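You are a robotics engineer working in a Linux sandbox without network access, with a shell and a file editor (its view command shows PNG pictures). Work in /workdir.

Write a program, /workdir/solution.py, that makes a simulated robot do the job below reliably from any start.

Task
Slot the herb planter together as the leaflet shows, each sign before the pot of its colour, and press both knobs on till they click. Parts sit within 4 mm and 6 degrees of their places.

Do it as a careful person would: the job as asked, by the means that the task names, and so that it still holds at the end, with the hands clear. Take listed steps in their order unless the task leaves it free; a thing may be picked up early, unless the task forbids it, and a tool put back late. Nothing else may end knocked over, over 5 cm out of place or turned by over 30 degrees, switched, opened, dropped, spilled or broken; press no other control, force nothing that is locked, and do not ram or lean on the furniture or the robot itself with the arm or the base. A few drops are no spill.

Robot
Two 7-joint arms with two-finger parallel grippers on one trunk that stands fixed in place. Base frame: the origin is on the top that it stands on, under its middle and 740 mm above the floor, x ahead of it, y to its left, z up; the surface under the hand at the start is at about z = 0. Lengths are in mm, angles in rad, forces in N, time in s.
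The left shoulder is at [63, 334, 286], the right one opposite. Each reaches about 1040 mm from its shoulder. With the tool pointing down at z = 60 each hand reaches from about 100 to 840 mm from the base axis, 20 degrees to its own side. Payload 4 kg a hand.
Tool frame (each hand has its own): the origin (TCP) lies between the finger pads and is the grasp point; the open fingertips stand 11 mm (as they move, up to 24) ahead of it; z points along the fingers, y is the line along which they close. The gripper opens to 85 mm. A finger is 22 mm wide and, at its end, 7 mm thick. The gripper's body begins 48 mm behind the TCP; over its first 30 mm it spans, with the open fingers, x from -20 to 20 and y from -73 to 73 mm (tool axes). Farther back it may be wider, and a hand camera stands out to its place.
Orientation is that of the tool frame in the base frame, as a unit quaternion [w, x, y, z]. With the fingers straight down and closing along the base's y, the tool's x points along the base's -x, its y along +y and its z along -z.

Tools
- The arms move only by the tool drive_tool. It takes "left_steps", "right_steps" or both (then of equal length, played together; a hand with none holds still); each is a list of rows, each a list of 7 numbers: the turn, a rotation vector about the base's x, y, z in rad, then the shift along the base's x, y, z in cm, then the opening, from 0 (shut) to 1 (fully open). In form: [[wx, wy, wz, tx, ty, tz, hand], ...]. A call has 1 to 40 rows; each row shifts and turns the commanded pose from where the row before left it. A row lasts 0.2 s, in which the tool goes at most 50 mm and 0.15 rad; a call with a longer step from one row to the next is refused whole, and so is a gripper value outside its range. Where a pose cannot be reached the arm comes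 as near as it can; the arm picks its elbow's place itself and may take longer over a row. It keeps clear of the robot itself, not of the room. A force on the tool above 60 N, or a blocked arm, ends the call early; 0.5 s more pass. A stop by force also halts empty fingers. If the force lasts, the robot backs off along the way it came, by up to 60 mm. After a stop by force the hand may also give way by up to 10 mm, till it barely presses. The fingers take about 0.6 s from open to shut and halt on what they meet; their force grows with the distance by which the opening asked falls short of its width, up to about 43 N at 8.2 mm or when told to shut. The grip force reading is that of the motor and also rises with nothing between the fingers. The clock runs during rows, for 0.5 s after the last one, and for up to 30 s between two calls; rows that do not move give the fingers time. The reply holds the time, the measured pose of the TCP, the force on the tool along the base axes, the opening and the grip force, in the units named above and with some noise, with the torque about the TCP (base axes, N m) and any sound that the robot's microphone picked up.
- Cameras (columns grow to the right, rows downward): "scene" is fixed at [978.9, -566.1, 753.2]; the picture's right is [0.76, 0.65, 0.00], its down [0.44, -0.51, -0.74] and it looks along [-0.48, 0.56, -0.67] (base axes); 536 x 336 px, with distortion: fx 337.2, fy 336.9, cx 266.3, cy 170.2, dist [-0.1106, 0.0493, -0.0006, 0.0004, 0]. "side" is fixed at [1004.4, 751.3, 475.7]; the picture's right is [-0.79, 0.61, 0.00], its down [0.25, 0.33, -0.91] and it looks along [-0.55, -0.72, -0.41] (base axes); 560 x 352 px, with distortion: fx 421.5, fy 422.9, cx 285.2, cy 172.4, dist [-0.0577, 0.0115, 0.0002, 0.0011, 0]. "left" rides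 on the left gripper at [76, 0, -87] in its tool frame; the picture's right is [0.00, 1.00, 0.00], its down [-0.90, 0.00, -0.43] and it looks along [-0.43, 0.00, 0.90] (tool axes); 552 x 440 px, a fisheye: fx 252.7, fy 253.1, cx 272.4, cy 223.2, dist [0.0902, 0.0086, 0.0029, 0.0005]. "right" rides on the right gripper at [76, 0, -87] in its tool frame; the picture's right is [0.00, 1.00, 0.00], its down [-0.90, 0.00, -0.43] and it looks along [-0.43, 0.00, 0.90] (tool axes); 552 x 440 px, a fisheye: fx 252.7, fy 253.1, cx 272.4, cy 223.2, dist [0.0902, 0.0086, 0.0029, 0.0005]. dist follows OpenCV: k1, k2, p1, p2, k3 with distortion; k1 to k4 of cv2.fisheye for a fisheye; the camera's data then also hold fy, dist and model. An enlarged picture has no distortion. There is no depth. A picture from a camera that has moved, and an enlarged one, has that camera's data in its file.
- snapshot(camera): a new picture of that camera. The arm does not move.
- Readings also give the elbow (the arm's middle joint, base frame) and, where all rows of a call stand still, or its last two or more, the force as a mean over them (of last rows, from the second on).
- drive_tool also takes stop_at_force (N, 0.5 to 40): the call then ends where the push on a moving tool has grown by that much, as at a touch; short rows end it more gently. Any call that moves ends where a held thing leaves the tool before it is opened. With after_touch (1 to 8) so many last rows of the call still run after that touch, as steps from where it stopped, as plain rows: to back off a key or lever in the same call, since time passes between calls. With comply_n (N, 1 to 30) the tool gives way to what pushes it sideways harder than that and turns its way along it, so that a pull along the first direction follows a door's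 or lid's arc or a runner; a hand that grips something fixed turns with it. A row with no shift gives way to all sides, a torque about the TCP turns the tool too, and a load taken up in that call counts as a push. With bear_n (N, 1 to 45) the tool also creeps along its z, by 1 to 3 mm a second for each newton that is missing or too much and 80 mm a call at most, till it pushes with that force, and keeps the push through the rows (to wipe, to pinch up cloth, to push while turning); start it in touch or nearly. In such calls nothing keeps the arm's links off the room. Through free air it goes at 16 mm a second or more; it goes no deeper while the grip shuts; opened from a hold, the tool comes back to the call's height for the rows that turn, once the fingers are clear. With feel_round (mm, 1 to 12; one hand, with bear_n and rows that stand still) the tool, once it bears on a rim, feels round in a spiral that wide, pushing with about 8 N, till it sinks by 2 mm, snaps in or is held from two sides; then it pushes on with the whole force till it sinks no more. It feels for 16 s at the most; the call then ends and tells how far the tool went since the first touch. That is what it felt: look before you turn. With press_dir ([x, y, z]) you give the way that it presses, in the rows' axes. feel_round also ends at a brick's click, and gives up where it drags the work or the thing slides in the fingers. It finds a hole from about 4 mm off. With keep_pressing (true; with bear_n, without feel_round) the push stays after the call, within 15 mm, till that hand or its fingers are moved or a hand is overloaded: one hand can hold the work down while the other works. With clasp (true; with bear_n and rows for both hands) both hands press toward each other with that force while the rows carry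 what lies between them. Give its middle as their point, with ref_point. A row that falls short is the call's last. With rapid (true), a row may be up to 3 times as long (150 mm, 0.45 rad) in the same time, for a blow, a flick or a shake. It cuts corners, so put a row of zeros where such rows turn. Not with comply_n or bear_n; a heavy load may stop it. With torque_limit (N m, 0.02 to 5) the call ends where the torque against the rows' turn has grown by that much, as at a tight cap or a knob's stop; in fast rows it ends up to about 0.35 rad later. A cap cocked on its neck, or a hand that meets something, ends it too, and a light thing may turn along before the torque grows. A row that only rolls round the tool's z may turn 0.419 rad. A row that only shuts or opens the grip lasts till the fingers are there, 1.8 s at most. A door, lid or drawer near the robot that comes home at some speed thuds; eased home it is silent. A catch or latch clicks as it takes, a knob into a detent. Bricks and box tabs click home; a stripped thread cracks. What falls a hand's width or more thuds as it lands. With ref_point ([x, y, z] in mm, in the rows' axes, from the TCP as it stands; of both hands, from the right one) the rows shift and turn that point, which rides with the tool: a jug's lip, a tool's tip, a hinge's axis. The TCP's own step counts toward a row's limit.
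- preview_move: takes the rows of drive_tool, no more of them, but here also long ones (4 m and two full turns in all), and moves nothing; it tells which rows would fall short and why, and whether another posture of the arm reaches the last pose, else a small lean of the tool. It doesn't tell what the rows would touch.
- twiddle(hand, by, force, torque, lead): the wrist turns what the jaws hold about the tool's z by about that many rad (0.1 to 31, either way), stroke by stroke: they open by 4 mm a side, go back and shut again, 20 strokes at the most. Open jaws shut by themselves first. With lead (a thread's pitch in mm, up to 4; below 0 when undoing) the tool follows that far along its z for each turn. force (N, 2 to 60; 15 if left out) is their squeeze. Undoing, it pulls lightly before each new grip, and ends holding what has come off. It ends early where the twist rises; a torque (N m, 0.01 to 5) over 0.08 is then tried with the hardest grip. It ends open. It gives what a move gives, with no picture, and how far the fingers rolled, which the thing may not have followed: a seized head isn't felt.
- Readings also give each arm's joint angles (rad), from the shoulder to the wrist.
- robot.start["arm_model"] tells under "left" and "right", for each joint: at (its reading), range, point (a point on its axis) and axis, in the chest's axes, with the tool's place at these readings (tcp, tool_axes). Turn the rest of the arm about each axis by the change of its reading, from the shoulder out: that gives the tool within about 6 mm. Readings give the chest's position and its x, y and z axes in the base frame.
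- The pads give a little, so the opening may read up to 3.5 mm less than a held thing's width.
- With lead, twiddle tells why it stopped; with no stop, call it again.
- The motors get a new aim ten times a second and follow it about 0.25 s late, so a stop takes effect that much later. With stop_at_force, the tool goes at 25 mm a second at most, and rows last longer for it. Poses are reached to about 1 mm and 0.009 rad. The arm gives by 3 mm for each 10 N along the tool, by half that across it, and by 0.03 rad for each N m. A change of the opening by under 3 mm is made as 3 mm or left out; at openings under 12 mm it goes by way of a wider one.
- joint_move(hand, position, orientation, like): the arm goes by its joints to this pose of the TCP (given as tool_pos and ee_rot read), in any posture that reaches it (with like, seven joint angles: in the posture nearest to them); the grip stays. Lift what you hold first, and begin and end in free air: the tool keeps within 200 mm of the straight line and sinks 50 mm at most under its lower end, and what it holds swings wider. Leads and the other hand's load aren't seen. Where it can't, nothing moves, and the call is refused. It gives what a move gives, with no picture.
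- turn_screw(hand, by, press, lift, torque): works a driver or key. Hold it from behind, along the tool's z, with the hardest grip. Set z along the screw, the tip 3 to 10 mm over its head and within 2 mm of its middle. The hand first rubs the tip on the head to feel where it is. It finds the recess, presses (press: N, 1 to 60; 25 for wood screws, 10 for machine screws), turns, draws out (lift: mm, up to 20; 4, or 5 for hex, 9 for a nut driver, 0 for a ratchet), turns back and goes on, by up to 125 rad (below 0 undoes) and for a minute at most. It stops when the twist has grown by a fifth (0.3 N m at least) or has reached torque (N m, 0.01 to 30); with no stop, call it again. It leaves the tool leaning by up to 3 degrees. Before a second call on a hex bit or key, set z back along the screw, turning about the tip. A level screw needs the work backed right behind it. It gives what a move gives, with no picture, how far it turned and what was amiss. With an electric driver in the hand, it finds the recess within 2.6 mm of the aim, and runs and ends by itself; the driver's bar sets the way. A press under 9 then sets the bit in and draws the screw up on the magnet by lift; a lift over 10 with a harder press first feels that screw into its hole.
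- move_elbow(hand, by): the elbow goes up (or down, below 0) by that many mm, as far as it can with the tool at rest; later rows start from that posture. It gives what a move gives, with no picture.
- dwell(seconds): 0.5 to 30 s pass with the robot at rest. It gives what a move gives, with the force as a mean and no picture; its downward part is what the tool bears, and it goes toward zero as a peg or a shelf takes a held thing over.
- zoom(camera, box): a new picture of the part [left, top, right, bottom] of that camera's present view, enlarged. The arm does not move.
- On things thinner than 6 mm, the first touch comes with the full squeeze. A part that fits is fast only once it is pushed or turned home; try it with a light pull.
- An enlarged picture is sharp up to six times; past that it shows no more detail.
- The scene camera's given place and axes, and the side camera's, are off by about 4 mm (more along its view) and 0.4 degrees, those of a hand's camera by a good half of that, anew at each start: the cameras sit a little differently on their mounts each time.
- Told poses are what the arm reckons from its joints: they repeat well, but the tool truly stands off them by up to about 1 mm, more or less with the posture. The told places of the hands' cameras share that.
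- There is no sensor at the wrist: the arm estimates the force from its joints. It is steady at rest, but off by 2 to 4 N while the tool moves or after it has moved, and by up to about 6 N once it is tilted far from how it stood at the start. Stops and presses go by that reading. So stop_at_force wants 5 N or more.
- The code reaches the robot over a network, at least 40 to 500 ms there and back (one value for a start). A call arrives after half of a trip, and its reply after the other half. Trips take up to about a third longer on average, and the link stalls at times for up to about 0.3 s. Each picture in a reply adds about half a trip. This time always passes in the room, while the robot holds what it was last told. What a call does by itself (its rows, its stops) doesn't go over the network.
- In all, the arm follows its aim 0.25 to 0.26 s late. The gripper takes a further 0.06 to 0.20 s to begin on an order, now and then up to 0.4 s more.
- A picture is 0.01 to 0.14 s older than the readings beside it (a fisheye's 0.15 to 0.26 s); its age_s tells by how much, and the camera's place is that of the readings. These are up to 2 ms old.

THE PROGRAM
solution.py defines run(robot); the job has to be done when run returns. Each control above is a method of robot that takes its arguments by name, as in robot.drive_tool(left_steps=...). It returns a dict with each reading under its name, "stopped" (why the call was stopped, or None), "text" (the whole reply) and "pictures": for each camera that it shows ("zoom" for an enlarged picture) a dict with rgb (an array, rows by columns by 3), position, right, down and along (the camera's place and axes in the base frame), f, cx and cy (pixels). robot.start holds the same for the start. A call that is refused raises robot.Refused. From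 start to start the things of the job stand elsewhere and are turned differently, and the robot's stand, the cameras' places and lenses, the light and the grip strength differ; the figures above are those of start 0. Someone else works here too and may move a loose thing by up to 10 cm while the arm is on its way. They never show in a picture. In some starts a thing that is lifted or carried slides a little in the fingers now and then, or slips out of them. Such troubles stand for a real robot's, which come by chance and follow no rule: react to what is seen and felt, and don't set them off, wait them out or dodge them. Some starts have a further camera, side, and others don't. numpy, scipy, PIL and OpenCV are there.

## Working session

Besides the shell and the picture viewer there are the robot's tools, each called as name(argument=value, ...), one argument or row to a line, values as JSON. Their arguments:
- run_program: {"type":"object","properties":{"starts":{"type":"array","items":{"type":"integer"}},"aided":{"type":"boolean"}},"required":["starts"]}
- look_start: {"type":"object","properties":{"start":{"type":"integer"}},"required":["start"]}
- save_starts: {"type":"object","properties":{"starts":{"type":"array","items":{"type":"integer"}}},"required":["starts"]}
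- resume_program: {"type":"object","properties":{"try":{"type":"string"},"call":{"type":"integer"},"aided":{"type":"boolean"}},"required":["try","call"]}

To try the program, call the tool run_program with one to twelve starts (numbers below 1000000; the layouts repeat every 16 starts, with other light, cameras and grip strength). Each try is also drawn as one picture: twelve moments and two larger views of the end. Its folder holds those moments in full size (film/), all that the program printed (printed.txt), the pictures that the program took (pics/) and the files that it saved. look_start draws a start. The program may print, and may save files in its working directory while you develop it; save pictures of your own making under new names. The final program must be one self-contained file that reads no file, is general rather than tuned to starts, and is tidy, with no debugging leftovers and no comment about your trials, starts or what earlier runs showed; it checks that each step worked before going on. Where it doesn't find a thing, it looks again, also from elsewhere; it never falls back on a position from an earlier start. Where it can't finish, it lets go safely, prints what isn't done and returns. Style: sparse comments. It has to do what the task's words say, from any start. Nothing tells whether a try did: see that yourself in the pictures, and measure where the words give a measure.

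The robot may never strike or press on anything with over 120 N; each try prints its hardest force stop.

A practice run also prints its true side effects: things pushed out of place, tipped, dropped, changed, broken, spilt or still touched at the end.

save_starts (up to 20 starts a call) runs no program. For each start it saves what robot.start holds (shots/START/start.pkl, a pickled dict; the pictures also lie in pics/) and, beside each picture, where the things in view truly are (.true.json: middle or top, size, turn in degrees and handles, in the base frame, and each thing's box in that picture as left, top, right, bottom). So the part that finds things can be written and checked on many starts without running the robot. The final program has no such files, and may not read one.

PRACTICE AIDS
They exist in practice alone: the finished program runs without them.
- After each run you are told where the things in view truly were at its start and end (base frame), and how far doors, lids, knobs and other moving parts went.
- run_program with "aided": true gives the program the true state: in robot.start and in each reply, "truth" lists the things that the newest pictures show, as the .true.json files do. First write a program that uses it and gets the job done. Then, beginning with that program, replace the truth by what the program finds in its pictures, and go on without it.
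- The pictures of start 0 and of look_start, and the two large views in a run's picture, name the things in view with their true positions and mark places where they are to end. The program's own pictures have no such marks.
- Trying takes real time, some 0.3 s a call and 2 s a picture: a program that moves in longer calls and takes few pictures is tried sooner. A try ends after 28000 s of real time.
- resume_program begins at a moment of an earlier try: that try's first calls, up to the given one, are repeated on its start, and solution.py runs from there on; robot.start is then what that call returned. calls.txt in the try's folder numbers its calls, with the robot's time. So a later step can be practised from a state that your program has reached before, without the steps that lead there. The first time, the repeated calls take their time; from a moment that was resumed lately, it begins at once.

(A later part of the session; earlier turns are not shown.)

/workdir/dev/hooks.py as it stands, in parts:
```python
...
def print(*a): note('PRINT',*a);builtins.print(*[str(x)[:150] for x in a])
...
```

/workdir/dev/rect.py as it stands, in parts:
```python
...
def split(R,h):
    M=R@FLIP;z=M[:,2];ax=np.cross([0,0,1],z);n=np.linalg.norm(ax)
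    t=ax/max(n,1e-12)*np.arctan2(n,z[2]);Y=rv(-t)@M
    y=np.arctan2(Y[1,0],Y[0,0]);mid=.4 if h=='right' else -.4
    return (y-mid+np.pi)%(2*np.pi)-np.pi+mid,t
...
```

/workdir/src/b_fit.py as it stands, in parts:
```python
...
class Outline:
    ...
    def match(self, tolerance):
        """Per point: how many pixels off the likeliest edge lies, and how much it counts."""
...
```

View /workdir/runs/013_start1/film.png

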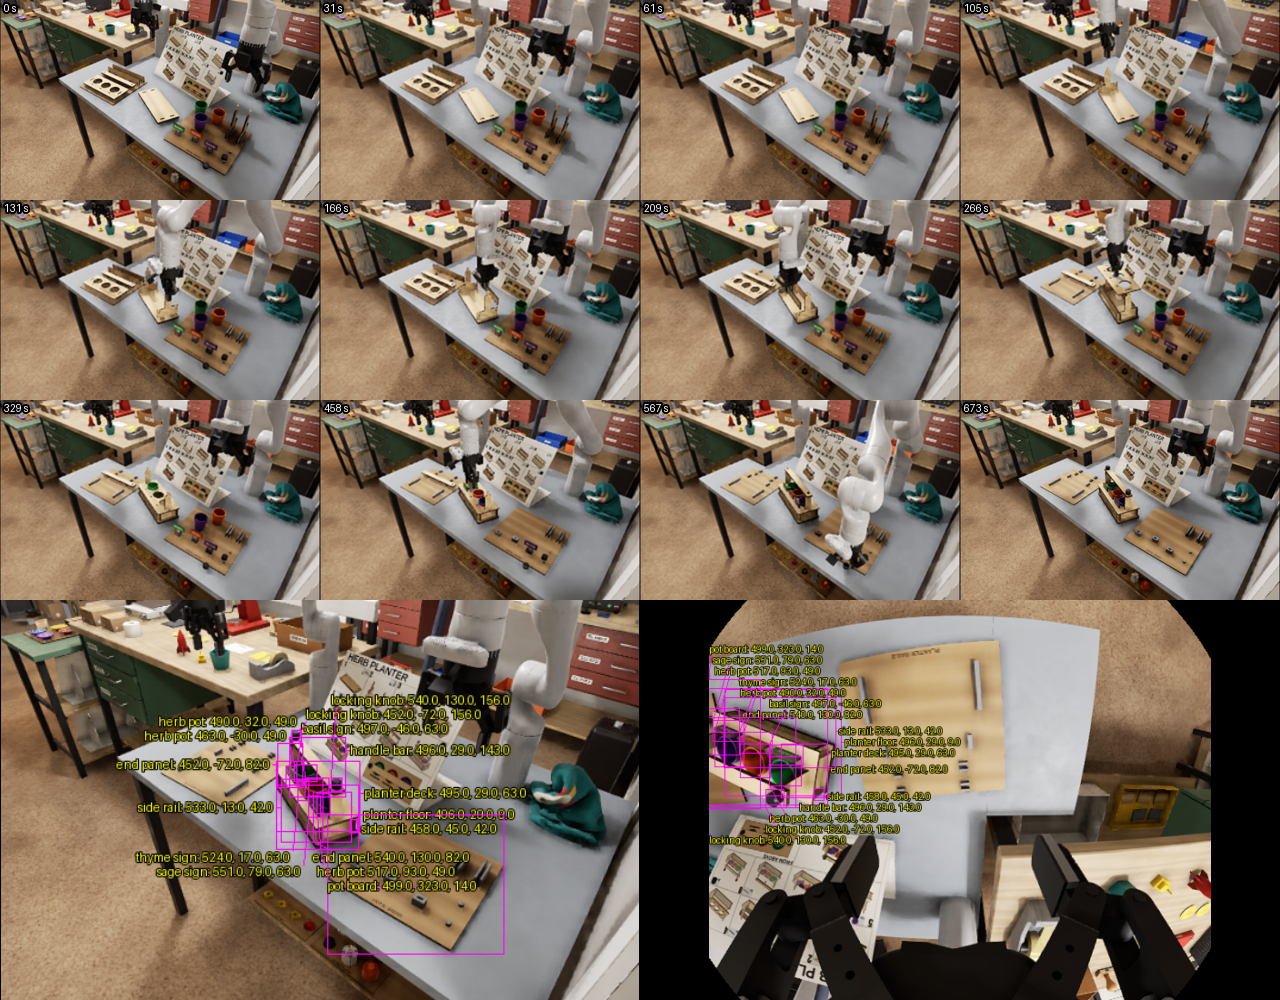

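```bash
cd /workdir && python3 dev/events.py 9 10 11 2>&1 | grep "LOST\|MOVED" | cut -c1-190 | head -14; grep -v choose runs/013_start1/out.txt | awk '$1>=338 && $1<=480' | grep -v "held\|lined" | cut -c1-150
```

```text
  32 t58 3:end panel MOVED [478. 437.  81.] [479. 433.  81.] 91.0 91.0 3 L [479.8, 388.8, 120.3] R [429.6, -330.0, 319.7]
  215 t336 11:herb pot LOST [ 19 -12 181] 0 0 mv [ -17 -103    0] [514. 193.  37.]
  32 t53 3:end panel MOVED [491. 425.  81.] [492. 422.  81.] 89.0 89.0 2 L [491.0, 376.4, 121.0] R [430.2, -329.7, 320.6]
  101 t145 1:end panel MOVED [560. -95.  82.] [561. -98.  82.] 114.0 114.0 2 L [430.2, 370.7, 320.1] R [478.0, -9.9, 58.4]
  101 t145 3:end panel MOVED [471. 106.  82.] [472. 103.  82.] 114.0 114.0 2 L [430.2, 370.7, 320.1] R [478.0, -9.9, 58.4]
  102 t147 1:end panel MOVED [561. -98.  82.] [560. -95.  82.] 114.0 114.0 0 L [430.2, 370.7, 320.1] R [478.0, -9.9, 58.3]
  102 t147 3:end panel MOVED [472. 103.  82.] [471. 106.  82.] 114.0 114.0 0 L [430.2, 370.7, 320.1] R [478.0, -9.9, 58.3]
  177 t268 9:herb pot MOVED [410. 305.  37.] [440. 313.  37.] 90.0 91.0 0 L [409.7, 305.3, 117.9] R [430.0, -329.4, 319.2]
  49 t65 3:end panel MOVED [486. 418.  81.] [487. 415.  81.] 91.0 91.0 2 L [487.2, 369.8, 120.2] R [489.7, -309.6, 319.8]
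  418 t535 6:handle bar MOVED [567.   9. 143.] [568.   5. 143.] 103.0 103.0 1 L [592.3, -102.6, 173.1] R [489.3, -310.1, 319.6]
  421 t540 3:end panel MOVED [543. 113.  86.] [542. 116.  82.] 103.0 103.0 0 L [592.8, -103.1, 171.1] R [489.6, -310.1, 319.3]
  421 t540 6:handle bar MOVED [568.   3. 144.] [567.   9. 143.] 103.0 103.0 0 L [592.8, -103.1, 171.1] R [489.6, -310.1, 319.3]
  455 t584 6:handle bar MOVED [568.   6. 142.] [567.   9. 143.] 103.0 103.0 0 L [543.0, 112.2, 170.9] R [489.6, -310.1, 319.3]
  455 t584 13:locking knob MOVED [ 592. -102.  156.] [592. -98. 156.] 25.0 25.0 0 L [543.0, 112.2, 170.9] R [489.6, -310.1, 319.3]
346   [56] seated green pot [0.8  0.57 0.4  0.72 0.2  0.25 0.  ] err [-1.93  0.85 -0.05] yaw 0.0 tilt 0.3/0 cpu 75
346 == orange pot 321.4
349   grasp left 0.06 56 72 tip [ 0.  0. 46.] z [ 0.  0. -1.] yaw 3.0
354   [57] confirm orange pot 0.73 err [-0.37  0.28 -0.04] yaw 0.0 tilt 0.3/0 cpu 76
357   grip 56.0 [-0.2  0.5  0.6]
369   [60] gauge orange pot [0.72 0.67 0.57 0.64 0.68 0.68] err [0.31 0.65 0.47] yaw 0.0 tilt 0.4/1 cpu 79
375   [62] gauge orange pot [0.73 0.69 0.61 0.63 0.7  0.71] err [-0.46  0.24  0.11] yaw 0.0 tilt 0.3/0 cpu 81
380   in True early 9.3 short 0.3 tilt 0.3 [-0.2 -0.6 -0.8]
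390   [64] seated orange pot [ 0.8  -0.02  0.91  0.21  0.11 -0.05  0.  ] err [-0.78  0.05 -0.31] yaw 0.0 tilt 0.2/0 cpu 83
390 == purple pot 359.7
391   grasp left 0.08 56 72 tip [ 0.  0. 46.] z [ 0.  0. -1.] yaw -12.0
396   [65] confirm purple pot 0.78 err [-0.73 -0.01 -0.29] yaw 0.0 tilt 0.7/0 cpu 84
399   grip 56.0 [-0.6 -1.   3. ]
410   [68] gauge purple pot [0.73 0.72 0.64 0.59 0.67 0.48] err [-0.15  0.39  0.27] yaw 0.0 tilt 0.8/1 cpu 87
416   [70] gauge purple pot [0.74 0.7  0.65 0.65 0.69 0.62] err [0.21 0.1  0.64] yaw 0.0 tilt 0.5/0 cpu 90
423   in True early 4.4 short -3.0 tilt 0.7 [ 0.5 -1.1 -0.5]
433   [72] seated purple pot [ 0.78 -0.44  0.04  0.22 -0.04 -0.05 -0.  ] err [-0.09  0.67  0.02] yaw 0.0 tilt 0.0/0 cpu 93
433 == green sign 398.4
434   grasp left 0.1 52 68 tip [ 0. -5. 34.] z [ 0.  0. -1.] yaw 3.0
439   [73] confirm green sign 0.61 err [ 0.26 -0.13 -0.19] yaw 0.1 tilt 0.0/0 cpu 94
442   grip 52.0 [ 0.1 -0.4 -0.3]
453   [76] gauge green sign [0.79 0.85 0.84 0.67 0.73 0.68] err [ 0.14  0.76 -0.77] yaw -0.1 tilt 0.3/0 cpu 97
459   [78] gauge green sign [0.79 0.87 0.86 0.67 0.78 0.66] err [ 0.27  0.79 -0.8 ] yaw -0.3 tilt 0.4/0 cpu 100
460   in True early 0.0 short 2.2 tilt 0.4 [-1.9  1.4  7.6]
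470   [79] seated green sign [ 0.88  0.07  1.1  -0.39 -0.14  0.11  0.17] err [ 0.1   0.09 -0.56] yaw -0.2 tilt 0.2/0 cpu 102
470 == orange sign 434.7
471   grasp left 0.23 52 68 tip [ 0.  0. 34.] z [ 0.  0. -1.] yaw 3.0
475   [80] confirm orange sign 0.62 err [ 0.37 -0.06 -0.31] yaw 0.1 tilt 0.0/0 cpu 103
478   grip 52.0 [-0.6 -1.4 -0.3]
```

```bash
cd /workdir && cat > dev/stats.py <<'EOF'
# lowest ratings and worst errors per kind of look
import sys,re,glob,numpy as np,collections
S=collections.defaultdict(list)
for n in sys.argv[1:]:
    for f in glob.glob(f'/workdir/runs/{int(n):03d}_*/out.txt'):
        for l in open(f):
            m=re.match(r'\d+\s+\[(\d+)\] (\w+) (?:green |orange |purple )?([a-z ]*?) ?(\[[^\]]*\]|[\d.]+) ',l)
            if m:
                v=np.array(m[4].strip('[]').split(),float);S[m[2],m[3]].append((v.min() if m[2] in('calib','sharpen') else v[0],f.split('/')[-2].replace('_start','.').lstrip('0')+':'+m[1],v))
for k,v in sorted(S.items()):
    v.sort(key=lambda a:a[0]);x=''
    if k[0]=='seated':
        a=np.array([w[2] for w in v]);x=f'shift {np.abs(a[:,1:4]).max(0).round(1)} turn {np.abs(a[:,4:]).max(0).round(1)}'
    print(*k,len(v),'med %.2f'%v[len(v)//2][0],' '.join(f'{a:.2f}({b})' for a,b,_ in v[:3]),x)
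EOF
python3 dev/stats.py 13
```

```text
calib  8 med 0.74 0.67(13.8:1) 0.68(13.2:1) 0.69(13.11:1) 
confirm bar 9 med 0.77 0.73(13.8:96) 0.75(13.1:96) 0.76(13.2:92) 
confirm deck 9 med 0.71 0.67(13.8:42) 0.68(13.2:38) 0.70(13.1:39) 
confirm knob 56 med 0.63 0.10(13.3:42) 0.12(13.3:33) 0.13(13.3:14) 
confirm panel 16 med 0.84 0.75(13.8:14) 0.77(13.10:10) 0.78(13.2:17) 
confirm pot 24 med 0.73 0.54(13.2:61) 0.59(13.3:103) 0.61(13.8:65) 
confirm rail 17 med 0.71 0.61(13.10:24) 0.62(13.5:40) 0.64(13.8:28) 
confirm sign 24 med 0.58 0.44(13.5:102) 0.47(13.3:126) 0.48(13.1:88) 
gauge bar 16 med 0.71 0.63(13.2:97) 0.65(13.2:95) 0.68(13.10:95) 
gauge deck 17 med 0.64 0.58(13.2:41) 0.60(13.2:43) 0.63(13.1:43) 
gauge knob 32 med 0.73 0.63(13.2:102) 0.64(13.2:104) 0.64(13.2:109) 
gauge panel 32 med 0.78 0.66(13.2:22) 0.67(13.2:20) 0.69(13.2:15) 
gauge pot 48 med 0.74 0.65(13.2:48) 0.65(13.2:50) 0.66(13.2:56) 
gauge rail 32 med 0.73 0.60(13.2:34) 0.64(13.2:36) 0.68(13.2:27) 
gauge sign 48 med 0.78 0.66(13.2:87) 0.66(13.2:89) 0.68(13.2:79) 
group floor 8 med 0.71 0.67(13.0:0) 0.69(13.3:0) 0.70(13.8:0) 
group pot board 8 med 0.73 0.71(13.10:2) 0.72(13.5:2) 0.72(13.11:2) 
group rail board 8 med 0.69 0.66(13.2:3) 0.67(13.8:3) 0.69(13.10:3) 
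held bar 25 med 0.82 0.71(13.2:96) 0.72(13.2:94) 0.74(13.5:116) 
held deck 26 med 0.76 0.70(13.5:60) 0.72(13.8:43) 0.73(13.10:40) 
held knob 53 med 0.73 0.53(13.10:112) 0.53(13.5:119) 0.55(13.10:107) 
held panel 48 med 0.80 0.73(13.10:21) 0.74(13.10:19) 0.74(13.1:11) 
held pot 95 med 0.70 0.56(13.2:65) 0.56(13.11:66) 0.57(13.3:109) 
held rail 48 med 0.83 0.73(13.10:33) 0.77(13.2:25) 0.77(13.2:33) 
held sign 89 med 0.78 0.57(13.2:90) 0.63(13.5:103) 0.63(13.0:90) 
leaflet  8 med 0.76 0.52(13.8:5) 0.52(13.11:5) 0.69(13.2:5) 
loose knob 54 med 0.19 0.04(13.3:38) 0.07(13.5:11) 0.08(13.3:35) 
seated bar 16 med 0.82 0.73(13.10:125) 0.73(13.2:98) 0.73(13.2:124) shift [1.  1.2 0.6] turn [0.8 0.  0.3]
seated deck 16 med 0.72 0.69(13.8:48) 0.69(13.2:44) 0.69(13.2:117) shift [0.9 1.4 0.5] turn [0.1 0.  0.2]
seated knob 32 med 0.88 0.74(13.3:147) 0.74(13.2:105) 0.78(13.2:112) shift [0.9 1.3 1.1] turn [0.6 0.5 0. ]
seated panel 32 med 0.80 0.63(13.2:113) 0.67(13.10:114) 0.68(13.8:118) shift [1.3 1.4 0.7] turn [0.2 0.2 0.5]
seated pot 48 med 0.80 0.59(13.2:120) 0.65(13.2:118) 0.70(13.2:68) shift [1.1 2.  0.7] turn [0.5 0.4 0. ]
seated rail 32 med 0.79 0.42(13.2:115) 0.57(13.5:135) 0.63(13.10:116) shift [1.  1.4 0.9] turn [0.8 0.3 0.5]
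seated sign 48 med 0.76 0.55(13.1:130) 0.60(13.1:95) 0.60(13.0:123) shift [0.8 2.  0.5] turn [0.7 0.2 0.6]
sharpen  8 med 0.64 0.58(13.8:4) 0.61(13.11:4) 0.62(13.2:4) 
```

```bash
cd /workdir && wc -l src/*.py dev/hooks.py && cat src/a_shapes.py src/b_fit.py
```

```text
  341 src/a_shapes.py
  314 src/b_fit.py
  185 src/c_rig.py
  240 src/d_plan.py
  354 src/e_bench.py
  251 src/f_job.py
   41 dev/hooks.py
 1726 total
"""Slots the herb planter together, guided by fitting part models to camera pictures."""
from collections import namedtuple
from copy import copy
from functools import cached_property, lru_cache
from itertools import islice, product

import cv2
import numpy as np
from scipy.spatial.transform import Rotation

X, Y, Z = np.eye(3)
HANDS = ("left", "right")
COLOURS = ("green", "orange", "purple")
MATERIALS = ("wood", "burnt", "black", "board", "pale") + COLOURS
WOOD, BURNT, BLACK, BOARD, PALE = range(5)
RANDOM = np.random.default_rng(0)


# ---------------------------------------------------------------- poses (4 x 4, mm)

def pose(rotation=np.eye(3), position=(0, 0, 0)):
    T = np.eye(4)
    T[:3, :3], T[:3, 3] = rotation, position
    return T


def shift(x=0.0, y=0.0, z=0.0):
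    return pose(position=(x, y, z))


def rot(vector):
    return Rotation.from_rotvec(vector).as_matrix()


def rotvec(R):
    return Rotation.from_matrix(R).as_rotvec()


def turn(axis, degrees):
    return pose(rot(axis * np.radians(degrees)))


def inv(T):
    return pose(T[:3, :3].T, -T[:3, :3].T @ T[:3, 3])


def rigid(T):
    return pose(rot(rotvec(T[:3, :3])), T[:3, 3])


def apply(T, points):
    return np.asarray(points) @ T[:3, :3].T + T[:3, 3]


def apply_each(poses, points):
    return points @ poses[:, :3, :3].transpose(0, 2, 1) + poses[:, None, :3, 3]


def norm(v):
    return np.linalg.norm(v, axis=-1)


def unit(v):
    return v / np.maximum(norm(v), 1e-12)[..., None]


def heading(T):
    return np.degrees(np.arctan2(T[1, 0], T[0, 0]))


def angle(a, b):
    return np.degrees(np.arccos(np.clip(unit(a) @ unit(b), -1, 1)))


def swing(a, b):
    """The shortest turn, as a rotation vector, that takes direction a to b."""
    return unit(np.cross(a, b)) * np.radians(angle(a, b))


DOWN = turn(X, 180)


def downward(position, yaw):
    return shift(*position) @ turn(Z, yaw) @ DOWN


# ---------------------------------------------------------------- shapes

def rectangle(x, y, width, depth):
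    return [(x + i * width / 2, y + j * depth / 2) for i, j in ((-1, -1), (1, -1), (1, 1), (-1, 1))]


def circle(x, y, radius, count=32):
    return [(x + radius * np.cos(a), y + radius * np.sin(a)) for a in np.arange(count) * 2 * np.pi / count]


def mirrored(half, about=0.0):
    return [(about + p[0], *p[1:]) for p in half] + [(about - p[0], *p[1:]) for p in half[::-1]]


def edge_samples(a, b, normals, materials, sharp, step):
    """Rows of: point, tangent, both faces' normals, their materials, whether the edge is sharp."""
    count = max(1, round(norm(b - a) / step))
    points = a + (b - a) * ((np.arange(count) + 0.5) / count)[:, None]
    return np.hstack([points, np.tile(np.r_[unit(b - a), normals[0], normals[1], materials, sharp], (count, 1))])


class Profile:
    """Signed distance to a flat outline with holes; negative inside."""
    SCALE, RIM = 4, 16

    def __init__(self, loops):
        loops = [np.array([p[:2] for p in loop], float) for loop in loops]
        self.lo, self.hi = loops[0].min(0), loops[0].max(0)
        self.origin = self.lo - self.RIM
        mask = np.zeros(((self.hi - self.lo + 2 * self.RIM) * self.SCALE).astype(int)[::-1], np.uint8)
        cv2.fillPoly(mask, [np.round((p - self.origin) * self.SCALE).astype(np.int32) for p in loops], 1)
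        outer, inner = (cv2.distanceTransform(m, cv2.DIST_L2, 5) for m in (1 - mask, mask))
        self.field = (outer - np.maximum(inner - 1, 0)) / self.SCALE

    def distance(self, u, v):
        col = np.clip((u - self.origin[0]) * self.SCALE + 0.5, 0, self.field.shape[1] - 1).astype(int)
        row = np.clip((v - self.origin[1]) * self.SCALE + 0.5, 0, self.field.shape[0] - 1).astype(int)
        return self.field[row, col]


class Slab:
    """A sheet cut to an anticlockwise outline. A corner's third value is its own thickness."""

    def __init__(self, outline, thickness, frame, face, rim, holes=(), step=2.0):
        self.profile, self.half, self.frame = Profile([outline, *holes]), thickness / 2, frame
        self.lo, self.hi = np.r_[self.profile.lo, -self.half], np.r_[self.profile.hi, self.half]
        edges, skin = [], []
        for loop in [outline] + [hole[::-1] for hole in holes]:
            top = np.array([(p[0], p[1], (p[2] if len(p) > 2 else thickness) / 2) for p in loop])
            low = top * (1, 1, -1)
            out = unit(np.cross(top - np.roll(top, 1, 0), Z))
            for i in range(len(top)):
                for ring, side in ((top, Z), (low, -Z)):
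                    edges.append(edge_samples(ring[i - 1], ring[i], (side, out[i]), (face, rim), 1, step))
                skin += [np.r_[p[:2], 0, out[i], rim] for p in edges[-1][::2]]
                sharp = out[i - 1] @ out[i] < 0.9
                edges.append(edge_samples(low[i - 1], top[i - 1], (out[i - 1], out[i]), (rim, rim), sharp, step))
        u, v = np.meshgrid(*(np.linspace(a + 1.5, b - 1.5, 2 + int((b - a) / step / 2))
                             for a, b in zip(self.lo[:2], self.hi[:2])))
        inner = self.profile.distance(u, v) < -1
        for side in (1, -1):
            rest = np.tile((side * self.half, 0, 0, side, face), (inner.sum(), 1))
            skin.append(np.column_stack([u[inner], v[inner], rest]))
        self.edges, self.skin = np.vstack(edges), np.vstack(skin)

    def distance(self, p):
        return np.maximum(self.profile.distance(p[..., 0], p[..., 1]), np.abs(p[..., 2]) - self.half)


class Lathe:
    """A solid of revolution about z; the (radius, z) section runs anticlockwise."""
    FACETS = 48

    def __init__(self, section, material, step):
        self.profile, self.frame = Profile([mirrored(section)]), np.eye(4)
        radius, height = self.profile.hi
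        self.lo, self.hi = np.array([-radius, -radius, 0]), np.array([radius, radius, height])
        ring = np.array([(r, 0, z) for r, z in [(0, section[0][1]), *section, (0, section[-1][1])]], float)
        out = unit(np.cross(Y, np.diff(ring, axis=0)))
        half, both = rot(Z * np.pi / self.FACETS), (material, material)
        edges = [np.r_[ring[i], Y, out[i - 1], out[i], both, 1] for i in range(1, len(out))]
        skin = []
        for i, n in enumerate(out):
            line = edge_samples(ring[i], ring[i + 1], (half @ n, half.T @ n), both, 0, step)
            skin += [np.r_[p[:3], n, material] for p in line[::2]]
            if n[0] > 0.1:
                edges.append(line)
        turns = [turn(Z, 360 * k / self.FACETS) for k in range(self.FACETS)]
        self.edges = np.vstack([moved(T, np.vstack(edges), 3) for T in turns])
        self.skin = np.vstack([moved(T, np.vstack(skin), 1) for T in turns[::2]])

    def distance(self, p):
        return self.profile.distance(np.hypot(p[..., 0], p[..., 1]), p[..., 2])


def moved(T, rows, directions):
    rows = rows.copy()
    rows[:, :3] = apply(T, rows[:, :3])
    for k in range(3, 3 + 3 * directions, 3):
        rows[:, k:k + 3] = rows[:, k:k + 3] @ T[:3, :3].T
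    return rows


class Shape:
    def __init__(self, *solids):
        self.solids = solids
        edges = [moved(s.frame, s.edges, 3) for s in solids]
        for i, solid in enumerate(solids):
            for other in solids:
                if other is not solid:
                    edges[i] = edges[i][other.distance(apply(inv(other.frame), edges[i][:, :3])) > 0.3]
        self.edges = np.vstack(edges)
        self.skin = np.vstack([moved(s.frame, s.skin, 1) for s in solids])
        self.points = np.vstack([self.edges[self.edges[:, 14] > 0, :3], self.skin[:, :3]])
        self.lo, self.hi = self.points.min(0), self.points.max(0)
        self.middle, self.radius = (self.lo + self.hi) / 2, norm(self.hi - self.lo) / 2
        ways = np.array([d for d in product((-1, 0, 1), repeat=3) if any(d)])
        self.hull = self.points[(self.points @ ways.T).argmax(0)]
        self.sketches = {}

    def contour(self, eye):
        """The edges that show from the eye, as rows of: point, tangent, the normal of the face
        that is turned to the eye, the other face's normal and the first face's material."""
        e = self.edges
        first, second = ((e[:, k:k + 3] * (eye - e[:, :3])).sum(1) > 0 for k in (6, 9))
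        crease = first & second & (e[:, 14] > 0) & ((e[:, 12] != e[:, 13]) | (e[:, 12] > PALE))
        return np.vstack([e[first & ~second, :13], e[crease | (second & ~first)][:, np.r_[0:6, 9:12, 6:9, 13]]])

    def distance(self, points):
        return np.min([s.distance(apply(inv(s.frame), points)) for s in self.solids], axis=0)

    def gap(self, T, U):
        """How far the shape at one pose stands out from itself at another."""
        return np.abs(self.distance(apply(inv(U) @ T, self.hull))).max()

    def hides(self, T, eye, points):
        """Which points this shape, at pose T, hides from the eye. Rays end short of the camera's housing."""
        hidden = np.zeros(len(points), bool)
        for solid in self.solids:
            local = inv(T @ solid.frame)
            p = apply(local, points)
            ray = 0.85 * (apply(local, eye) - p) + 1e-9
            a, b = (solid.lo - p) / ray, (solid.hi - p) / ray
            near, far = np.minimum(a, b).max(1).clip(0), np.maximum(a, b).min(1).clip(None, 1)
            hit = np.flatnonzero((near < far) & ~hidden)
            t = near[hit, None] + (far - near)[hit, None] * np.linspace(0.1, 0.99, 32) ** 2
            hidden[hit] = (solid.distance(p[hit, None] + t[..., None] * ray[hit, None]) < -0.2).any(1)
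        return hidden


def joined(parts):
    """One shape for several parts as they stand, in the frame of the first."""
    solids = []
    for part in parts:
        for solid in map(copy, part.shape.solids):
            solid.frame = inv(parts[0].T) @ part.T @ solid.frame
            solids.append(solid)
    return Shape(*solids)


def block(x, y, width, depth, bottom, top, face=PALE, rim=PALE, holes=()):
    return Slab(rectangle(x, y, width, depth), top - bottom, shift(z=(top + bottom) / 2), face, rim, holes)


def tenon(frame, at, width, thickness, root, tip, bevel):
    neck = tip + np.sign(root - tip) * bevel * 1.75
    half = [(width / 2 - bevel, tip, thickness - 2 * bevel), (width / 2, neck), (width / 2, root)]
    return Slab(mirrored(half if tip < root else half[::-1], at), thickness, frame, WOOD, WOOD, step=1.2)


ACROSS, ALONG = pose(np.column_stack([Y, Z, X])), turn(X, 90)
SIGN_STANDS = ((-101.5, -76), (-29.5, -62), (42.5, -76))


@lru_cache(None)
def shape_of(kind, colour=None):
    """A part's frame has x along the planter, z up and its origin under the part's middle."""
    ends = (-110, 110)
    if kind == "floor":
        slots = [rectangle(x, y, 6.6, 20.6) for x in ends for y in (-24, 24)]
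        return Shape(block(0, 0, 250, 104, 6, 18, WOOD, BURNT, slots))
    if kind == "panel":
        half = [(50, 11), (50, 53), (46, 53), (44.3, 50), (44.3, 35), (37.7, 35), (37.7, 50), (36, 53),
                (14, 53), (14, 127), (10, 131)]
        return Shape(Slab(mirrored(half), 6, ACROSS, WOOD, BURNT), tenon(ACROSS, 0, 10, 6, 131, 150, 1.3),
                     *(tenon(ACROSS, y, 20, 6, 11, 0, 1.3) for y in (-24, 24)))
    if kind == "rail":
        half = [(105, 0), (106.7, 3), (106.7, 18), (113.3, 18), (113.3, 3), (115, 0), (125, 0), (125, 36)]
        return Shape(Slab(mirrored(half), 6, ALONG, WOOD, BURNT))
    if kind == "deck":
        holes = [rectangle(x, 0, 7, 29) for x in ends]
        for x in (-68, 0, 68):
            holes += [circle(x, 6, 26.4), rectangle(x, -31, 12.8, 5.8)]
        return Shape(block(0, 0, 250, 104, 0, 6, WOOD, BURNT, holes))
    if kind == "bar":
        return Shape(block(0, 0, 250, 26, 0, 9, WOOD, BURNT, [rectangle(x, 0, 6.8, 10.8) for x in ends]))
    if kind == "pot":
        section = [(21, 0), (26, 50), (28, 50), (28, 62), (24.5, 62), (19, 3)]
        return Shape(Lathe(section, MATERIALS.index(colour), 4))
    if kind == "sign":
        plate = Slab(mirrored([(26, 30), (26, 50), (22, 54)]), 5, ALONG, MATERIALS.index(colour), BURNT, step=1.2)
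        return Shape(plate, tenon(ALONG, 0, 12, 5, 30, 0, 0.75))
    if kind == "knob":
        return Shape(Lathe([(6, 11), (7, 0), (11, 0), (11, 14), (8, 17)], BLACK, 1.5))
    if kind == "leaflet":
        return Shape(Slab(rectangle(0, 148.5, 420, 297), 2, turn(X, 63), PALE, PALE, step=3.5))
    board = block(0, 0, 270, 260, 0, 6, BOARD, BURNT)
    if kind == "pot board":
        return Shape(board, *(block(x + dx, 66, 4, 70, 6, 28) for x in (62.5, 110.5) for dx in (-5.5, 5.5)),
                     *(block(x, y, 20, 14, 6, 24) for x, y in SIGN_STANDS),
                     *(Slab(circle(107, y, 5.5, 16), 7, shift(z=9.5), PALE, PALE) for y in (-28, -84)))
    return Shape(board, *(block(x, y + dy, 16, 4, 6, 20) for x in (-60, 60) for y in (76, 114) for dy in (-5.5, 5.5)),
                 *(block(x, -59.5, 8, 80, 6, 20) for x in (-95, 95)), *(block(x, 33, 8, 20, 6, 20) for x in (-75, 75)))


def reach(opening):
    """How far the fingertips stand ahead of the TCP."""
    return np.sqrt(56.6 ** 2 - (opening / 2 - 6.3) ** 2) - 32.6


@lru_cache(None)
def palm():
    return (Slab(mirrored([(42, -95), (42, -75), (22, -47)]), 44, ACROSS, BLACK, BLACK, step=5),
            Slab(circle(0, 0, 46, 12), 265, shift(z=-227.5), BLACK, BLACK, step=10),
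            block(-45, 0, 26, 36, -125, -83, BLACK, BLACK), block(77, 0, 40, 34, -125, -90, BLACK, BLACK))


@lru_cache(32)
def gripper_shape(opening):
    y, tip = opening / 2, reach(opening)
    elbow = -60 - 0.35 * opening
    links = [(y, tip - 38), (y, tip - 46), (min(y + 2, 22), -50), (40, -88), (64 + y / 7, elbow - 10),
             (65 + y / 6, elbow), (y + 33, tip - 46), (y + 14, tip - 38)]
    outlines = ((rectangle(y + 3.5, tip - 19, 7, 38), 22, 1.5), (rectangle(y + 10.5, tip - 22, 7, 32), 15, 2),
                (links, 36, 4))
    return Shape(*palm(), *(Slab(outline, width, turn(Z, side) @ ACROSS, BLACK, BLACK, step=step)
                            for side in (0, 180) for outline, width, step in outlines))


class Part:
    def __init__(self, kind, colour=None, seat=(0, 0, 0), stored=(0, 0, 0)):
        self.kind, self.colour, self.shape = kind, colour, shape_of(kind, colour)
        self.name = f"{colour} {kind}" if colour else kind
        self.seat, self.stored = shift(*seat), shift(*stored)
        self.T = None

    @property
    def middle(self):
        return apply(self.T, self.shape.middle)

    @property
    def points(self):
        return apply(self.T, self.shape.points)


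# ---------------------------------------------------------------- fitting models to pictures

class View:
    """An enlarged (pinhole) picture, its camera's pose and the grippers that may block it."""

    def __init__(self, camera, picture, mount, grippers):
        self.camera, self.grippers = camera, grippers
< truncated lines 358-370 >
...ximum(p[..., 2], 1)
        return p[..., :2] / depth[..., None] * self.f + self.centre, depth

    def sees(self, points, blockers):
        pixel, _ = self.project(points)
        seen = ((pixel > 4) & (pixel < self.size - 5)).all(1)
        for shape, T in self.grippers + blockers:
            index = np.flatnonzero(seen)
            off_ray = np.cross(unit(points[index] - self.eye), apply(T, shape.middle) - self.eye)
            index = index[norm(off_ray) < shape.radius]
            if len(index):
                seen[index] = ~shape.hides(T, self.eye, points[index])
        return seen

    @cached_property
    def materials(self):
        """For each material, how many pixels away the nearest colour that may be it lies."""
        hue, saturation, value = cv2.split(cv2.cvtColor(self.rgb, cv2.COLOR_RGB2HSV))

        def tint(middle, width, least):
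            return (np.abs((hue - middle + 180) % 360 - 180) < width) & (saturation > least) & (value > 12)

        brown = tint(35, 14, 0.22)
        masks = (brown, value < 110, (value < 85) & (value * saturation < 22), brown, value > 60,
                 tint(120, 35, 0.35), tint(6, 15, 0.72), tint(285, 40, 0.3))
        return np.array([distance_map(cv2.medianBlur(mask.astype(np.uint8), 3) > 0) for mask in masks])

    def sample(self, pixels):
        return cv2.remap(self.rgb, pixels.astype(np.float32), None, cv2.INTER_LINEAR, borderMode=cv2.BORDER_REPLICATE)


def distance_map(mask):
    return np.minimum(cv2.distanceTransform((~mask).astype(np.uint8), cv2.DIST_L2, 3), 255).astype(np.uint8)


def camera_pose(picture):
    axes = np.column_stack([picture["right"], picture["down"], picture["along"]])
    return rigid(pose(axes, picture["position"]))


def brighter_side(material, upward):
    """1 where the picture should be brighter beyond a face's edge, -1 where darker, else 0."""
    return ((material == BURNT) | (material == BLACK)) * 1 - ((material == WOOD) & (upward > 0.7))


class Outline:
    """The edges of a part that show in a view, each with the picture's edges that lie near it."""
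    PEAKS = 4

    def __init__(self, view, part, blockers, span):
        self.view, self.part = view, part
        e = part.shape.contour(apply(inv(part.T), view.eye))
        e = e[view.sees(apply(part.T, e[:, :3]), blockers)]
        self.local = e[:, :3]
        self.pixel, depth = view.project(apply(part.T, self.local))
        self.scale = view.f / depth
        along, outward = (view.project(apply(part.T, self.local + e[:, k:k + 3]))[0] - self.pixel for k in (3, 9))
        self.length = np.minimum(norm(along) / self.scale, 1)
        along = unit(along)
        self.normal = along[:, ::-1] * (1, -1)
        self.normal *= np.where((outward * self.normal).sum(1) < 0, -1, 1)[:, None]
        if len(e):
            polarity = brighter_side(e[:, 12], e[:, 6:9] @ part.T[2, :3])
            self.scan(along, polarity, int(np.clip(span * self.scale.max(), 3, 40)) + 3)

    def scan(self, along, polarity, span):
        offsets = np.arange(-span, span + 1)
        line = self.pixel[:, None] + offsets[:, None] * self.normal[:, None]
        a, b, c = (self.view.sample(line + k * along[:, None]) for k in (-1.5, 0, 1.5))
        mean = (a + b + c) / 3
        step = (mean[:, 2:] - mean[:, :-2]) / 2
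        slope, sideways = norm(step), norm(c - a)[:, 1:-1] / 3
        contrast = slope / (norm(mean[:, 1:-1]) + 40)
        strength = np.clip((contrast - 0.012) / 0.05, 0, 1) * (sideways < 0.5 * slope + 1)
        strength *= np.where(polarity[:, None] * step[..., 1] < -0.3 * slope, 0.25, 1)
        before, here, after = slope[:, :-2], slope[:, 1:-1], slope[:, 2:]
        strength = strength[:, 1:-1] * ((here >= before) & (here > after))
        strongest = cv2.dilate(here, np.ones((1, 9), np.uint8))
        strength *= np.clip(2 * here / (strongest + 1e-6), 0, 1) ** 2
        place = offsets[2:-2] + 0.5 * (after - before) / np.maximum(2 * here - before - after, 1e-6)
        best = np.argsort(-strength, 1)[:, :self.PEAKS]
        self.peaks, self.strength = (np.take_along_axis(m, best, 1) for m in (place.clip(-99, 99), strength))

    def match(self, tolerance):
        """Per point: how many pixels off the likeliest edge lies, and how much it counts."""
        pixel, _ = self.view.project(apply(self.part.T, self.local))
        off = self.peaks - ((pixel - self.pixel) * self.normal).sum(1)[:, None]
        width = np.maximum(tolerance * self.scale, 0.8)[:, None]
        weight = self.strength * np.exp(-0.5 * (off / width) ** 2)
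        best = (np.arange(len(off)), weight.argmax(1))
        return off[best], weight[best] * self.length

    def gradients(self):
        """The points, and how their pixels move along the normals as they shift in the base frame."""
        points = apply(self.part.T, self.local)
        pixel, depth = self.view.project(points)
        back = -((pixel - self.view.centre) * self.normal).sum(1)
        return points, np.column_stack([self.normal * self.view.f, back]) / depth[:, None] @ self.view.T[:3, :3].T


class Freedom:
    """A rigid motion that a fit may give to some parts or views.

    Its spread (three turns in degrees, three shifts in mm) counts in the axes of `frame`,
    or in each member's own axes if there is none.
    """

    def __init__(self, members, turns, shifts, frame=None):
        self.members, self.frame = members, frame
        self.spread = np.r_[np.radians(turns) * np.ones(3), shifts * np.ones(3)] + 1e-6
        self.total = np.zeros(6)

    @property
    def motion(self):
        return pose(rot(self.total[:3]), self.total[3:])

    def jacobian(self, outline, points, gradients):
        for member, sign in ((outline.part, 1), (outline.view, -1)):
            if member in self.members:
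                F = member.T if self.frame is None else self.frame
                g = sign * gradients @ F[:3, :3]
                return np.hstack([np.cross(apply(inv(F), points), g), g])
        return np.zeros((len(points), 6))

    def move(self, step):
        self.total += step
        D = pose(rot(step[:3]), step[3:])
        for member in self.members:
            F = member.T if self.frame is None else self.frame
            member.T = rigid(F @ D @ inv(F) @ member.T)


def placed(parts):
    return [(p.shape, p.T) for p in dict.fromkeys(parts) if p.T is not None]


def outlines(views, parts, scene, span):
    found = [Outline(view, part, placed([*parts, *scene]), span) for view in views for part in parts]
    return [o for o in found if len(o.local)]


def fit(views, parts, freedoms, scene=(), tolerances=(2.0, 0.8, 0.3)):
    """Moves parts and views, within their freedoms, till the models' edges lie on the pictures'."""
    prior = np.concatenate([f.spread for f in freedoms]) ** -2.0
    for tolerance in tolerances:
        found = outlines(views, parts, scene, 3 * tolerance)
        rows = []
        for o in found:
            points, gradients = o.gradients()
            rows.append(np.hstack([f.jacobian(o, points, gradients) for f in freedoms]))
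        for shrink in (1, 1, 0.8, 0.6, 0.5):
            H, b = np.diag(prior), -prior * np.concatenate([f.total for f in freedoms])
            for o, J in zip(found, rows):
                off, weight = o.match(tolerance * shrink)
                weight = weight / (1 + (0.4 * o.scale) ** 2)
                H += J.T @ (J * weight[:, None])
                b += J.T @ (off * weight)
            for f, step in zip(freedoms, np.linalg.solve(H, b).reshape(-1, 6)):
                f.move(step)


def support(views, parts, scene=()):
    """How much of the parts' visible edges the pictures bear out, and how much there is of them."""
    found = outlines(views, parts, scene, 1.2)
    return sum(o.match(0.45)[1].sum() for o in found), sum(o.length.sum() for o in found)


def agreement(views, parts, scene=()):
    borne_out, visible = support(views, parts, scene)
    return borne_out / (visible + 5)


def colour_agreement(views, part, scene):
    skin, matches = moved(part.T, part.shape.skin[::3], 1), [[0]]
    for view in views:
        facing = skin[(unit(view.eye - skin[:, :3]) * skin[:, 3:6]).sum(1) > 0.3]
        facing = facing[view.sees(facing[:, :3], placed([part, *scene]))]
        col, row = view.project(facing[:, :3])[0].round().astype(int).T
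        matches.append(view.materials[facing[:, 6].astype(int), row, col] < 3)
    return np.concatenate(matches).mean()


# ---------------------------------------------------------------- searching pictures for a shape

class Chart:
    """A view's edges that no known part explains, as distance maps for sixteen directions."""
    EDGES, SPOTS = 56, 16

    def __init__(self, view, known):
        self.view = view
        level = np.log(view.rgb + 25)
        dx, dy = (cv2.Sobel(level, cv2.CV_32F, *order) for order in ((1, 0), (0, 1)))
        channel = (dx ** 2 + dy ** 2).argmax(2)[..., None]
        gx, gy = (np.take_along_axis(d, channel, 2)[..., 0] for d in (dx, dy))
        edges = cv2.Canny((gx * 500).astype(np.int16), (gy * 500).astype(np.int16), 70, 150, L2gradient=True)
        for o in outlines([view], known, (), 0):
            for pixel, normal, scale in zip(o.pixel, o.normal, o.scale):
                ends = (pixel + np.outer((-1.6, 1.6), normal[::-1] * (scale, -scale))).round().astype(int).tolist()
                cv2.line(edges, *ends, 0, max(3, int(1.5 * scale)))
        rising = np.arctan2(gy, gx) + np.pi * (gx * dx[..., 0] + gy * dy[..., 0] < 0)
        signed = np.array([distance_map((edges > 0) & (np.cos(rising - k * np.pi / 8) > 0.92)) for k in range(16)])
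        self.maps = np.vstack([signed, np.minimum(signed[:8], signed[8:]), view.materials])

    def sketch(self, shape, direction):
        """A few edge points and surface spots that show from a direction, and how much edge there is."""
        if direction not in shape.sketches:
            way = unit(np.array(direction) + 0.05)
            eye = shape.middle + 450 * way
            edges, spots = shape.contour(eye), shape.skin[shape.skin[:, 3:6] @ way > 0.1]
            edges, spots = (rows[~shape.hides(np.eye(4), eye, rows[:, :3])] for rows in (edges, spots[::3]))
            length = norm(np.cross(edges[:, 3:6], way))
            edges, spots = evenly(edges, length, self.EDGES), evenly(spots, spots[:, 3:6] @ way, self.SPOTS)
            outward = np.cross(edges[:, 3:6], way)
            edges[:, 3:6] *= np.where((outward * edges[:, 9:12]).sum(1) < 0, -1, 1)[:, None]
            rows = np.vstack([edges[:, np.r_[0:9, 12]], spots[:, np.r_[0:6, 3:7]]])
            shape.sketches[direction] = rows.T.astype(np.float32), length.sum()
        return shape.sketches[direction]

    def score(self, shape, poses, tolerance):
        view = self.view
        seen = (inv(view.T) @ poses).astype(np.float32)
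        R, t = seen[:, :3, :3], seen[:, :3, 3:]
        ways = unit(-(t.transpose(0, 2, 1) @ R)[:, 0] - shape.middle)
        cells, index = np.unique(np.round(ways * 5 + 5).astype(int) @ (121, 11, 1), return_inverse=True)
        sketches = [self.sketch(shape, (c // 121 - 5, c // 11 % 11 - 5, c % 11 - 5)) for c in cells]
        rows, length = (np.array(column)[index] for column in zip(*sketches))
        p, tangent = R @ rows[:, :3] + t, R @ rows[:, 3:6]
        depth = np.maximum(p[:, 2], 20)
        u, v = p[:, 0] / depth, p[:, 1] / depth
        outward = np.arctan2(tangent[:, 0] - u * tangent[:, 2], v * tangent[:, 2] - tangent[:, 1])
        polarity = brighter_side(rows[:, 9], (poses[:, 2:3, :3].astype(np.float32) @ rows[:, 6:9])[:, 0])
        sector = np.round(outward * (8 / np.pi)).astype(int) + 8 * (polarity < 0)
        layer = np.where(polarity == 0, 16 + sector % 8, sector % 16)
        layer[:, self.EDGES:] = 24 + rows[:, 9, self.EDGES:]
        col, row = ((w * view.f + c + 0.5).astype(int) for w, c in zip((u, v), view.centre))
        inside = (col >= 0) & (col < view.size[0]) & (row >= 0) & (row < view.size[1])
        off = self.maps[layer, row * inside, col * inside] / (tolerance * view.f / depth + 1)
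        match = np.where(inside, np.maximum(1 - off, 0), 0.3)
        return length * match[:, :self.EDGES].mean(1) ** 2 * (0.2 + match[:, self.EDGES:].mean(1) ** 2)


def evenly(rows, weights, count):
    return rows[np.searchsorted(np.cumsum(weights), (np.arange(count) + 0.5) / count * weights.sum())]


def scatter(shape, poses, turns, shifts, frame=np.eye(4)):
    """Turns poses about the shape's middle and shifts them, both along the frame's axes."""
    result = poses.copy()
    result[:, :3, :3] = rot(turns @ frame[:3, :3].T) @ poses[:, :3, :3]
    result[:, :3, 3] += (poses - result)[:, :3, :3] @ shape.middle + shifts @ frame[:3, :3].T
    return result


def around(shape, T, count, turns, shifts, frame=np.eye(4)):
    spread = RANDOM.uniform(-1, 1, (2, count, 3))
    return scatter(shape, np.tile(T, (count, 1, 1)), spread[0] * np.radians(turns), spread[1] * shifts, frame)


def best_distinct(shape, poses, scores, count, apart):
    order = np.argsort(-scores)[:40 * count]
    R, size = poses[order, :3, :3], (shape.hi - shape.lo) / 2
    spread = (R * size) @ R.transpose(0, 2, 1)
    marks = np.hstack([R @ shape.middle + poses[order, :3, 3], R[:, :, 2] * size[2], spread.reshape(-1, 9) / 2])
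    free, kept = np.ones(len(order), bool), []
    while free.any() and len(kept) < count:
        kept.append(free.argmax())
        free &= norm(marks - marks[kept[-1]]) > apart
    return poses[order[kept]]


def search(views, shape, poses, known=(), turns=1, shifts=1, frame=np.eye(4), tolerance=12, count=5):
    """Climbs from the likeliest of the given poses, moving only along the axes marked in turns and shifts."""
    charts = [Chart(view, known) for view in views]

    def rate(trials):
        batches = np.array_split(trials, len(trials) // 3000 + 1)
        return np.concatenate([sum(chart.score(shape, batch, tolerance) for chart in charts) for batch in batches])

    size = (shape.hi - shape.lo) / 2
    levers = np.sqrt(size @ size - size ** 2)
    scores, crowd = rate(poses), np.clip(len(poses) // 200, 12, 120)
    for keep, brood in ((crowd, 16), (crowd // 3 + count, 24), (3 * count, 40)):
        poses = best_distinct(shape, poses, scores, keep, tolerance * 0.7)
        for step in tolerance * np.array([0.35, 0.25, 0.2, 0.12]):
            trials = np.repeat(poses, brood, 0)
            noise = RANDOM.normal(0, step, (2, len(trials), 3)) * (RANDOM.random((2, len(trials), 3)) < 0.7)
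            noise[:, ::brood] = 0
            spin = (trials[:, :3, :3] @ (noise[0] / levers)[..., None])[..., 0] @ frame[:3, :3]
            trials = scatter(shape, trials, 1.5 * spin * turns, noise[1] * shifts, frame)
            rated = rate(trials).reshape(-1, brood)
            poses, scores = trials[np.arange(len(poses)) * brood + rated.argmax(1)], rated.max(1)
        tolerance *= 0.55
    return best_distinct(shape, poses, scores, count, tolerance)
```

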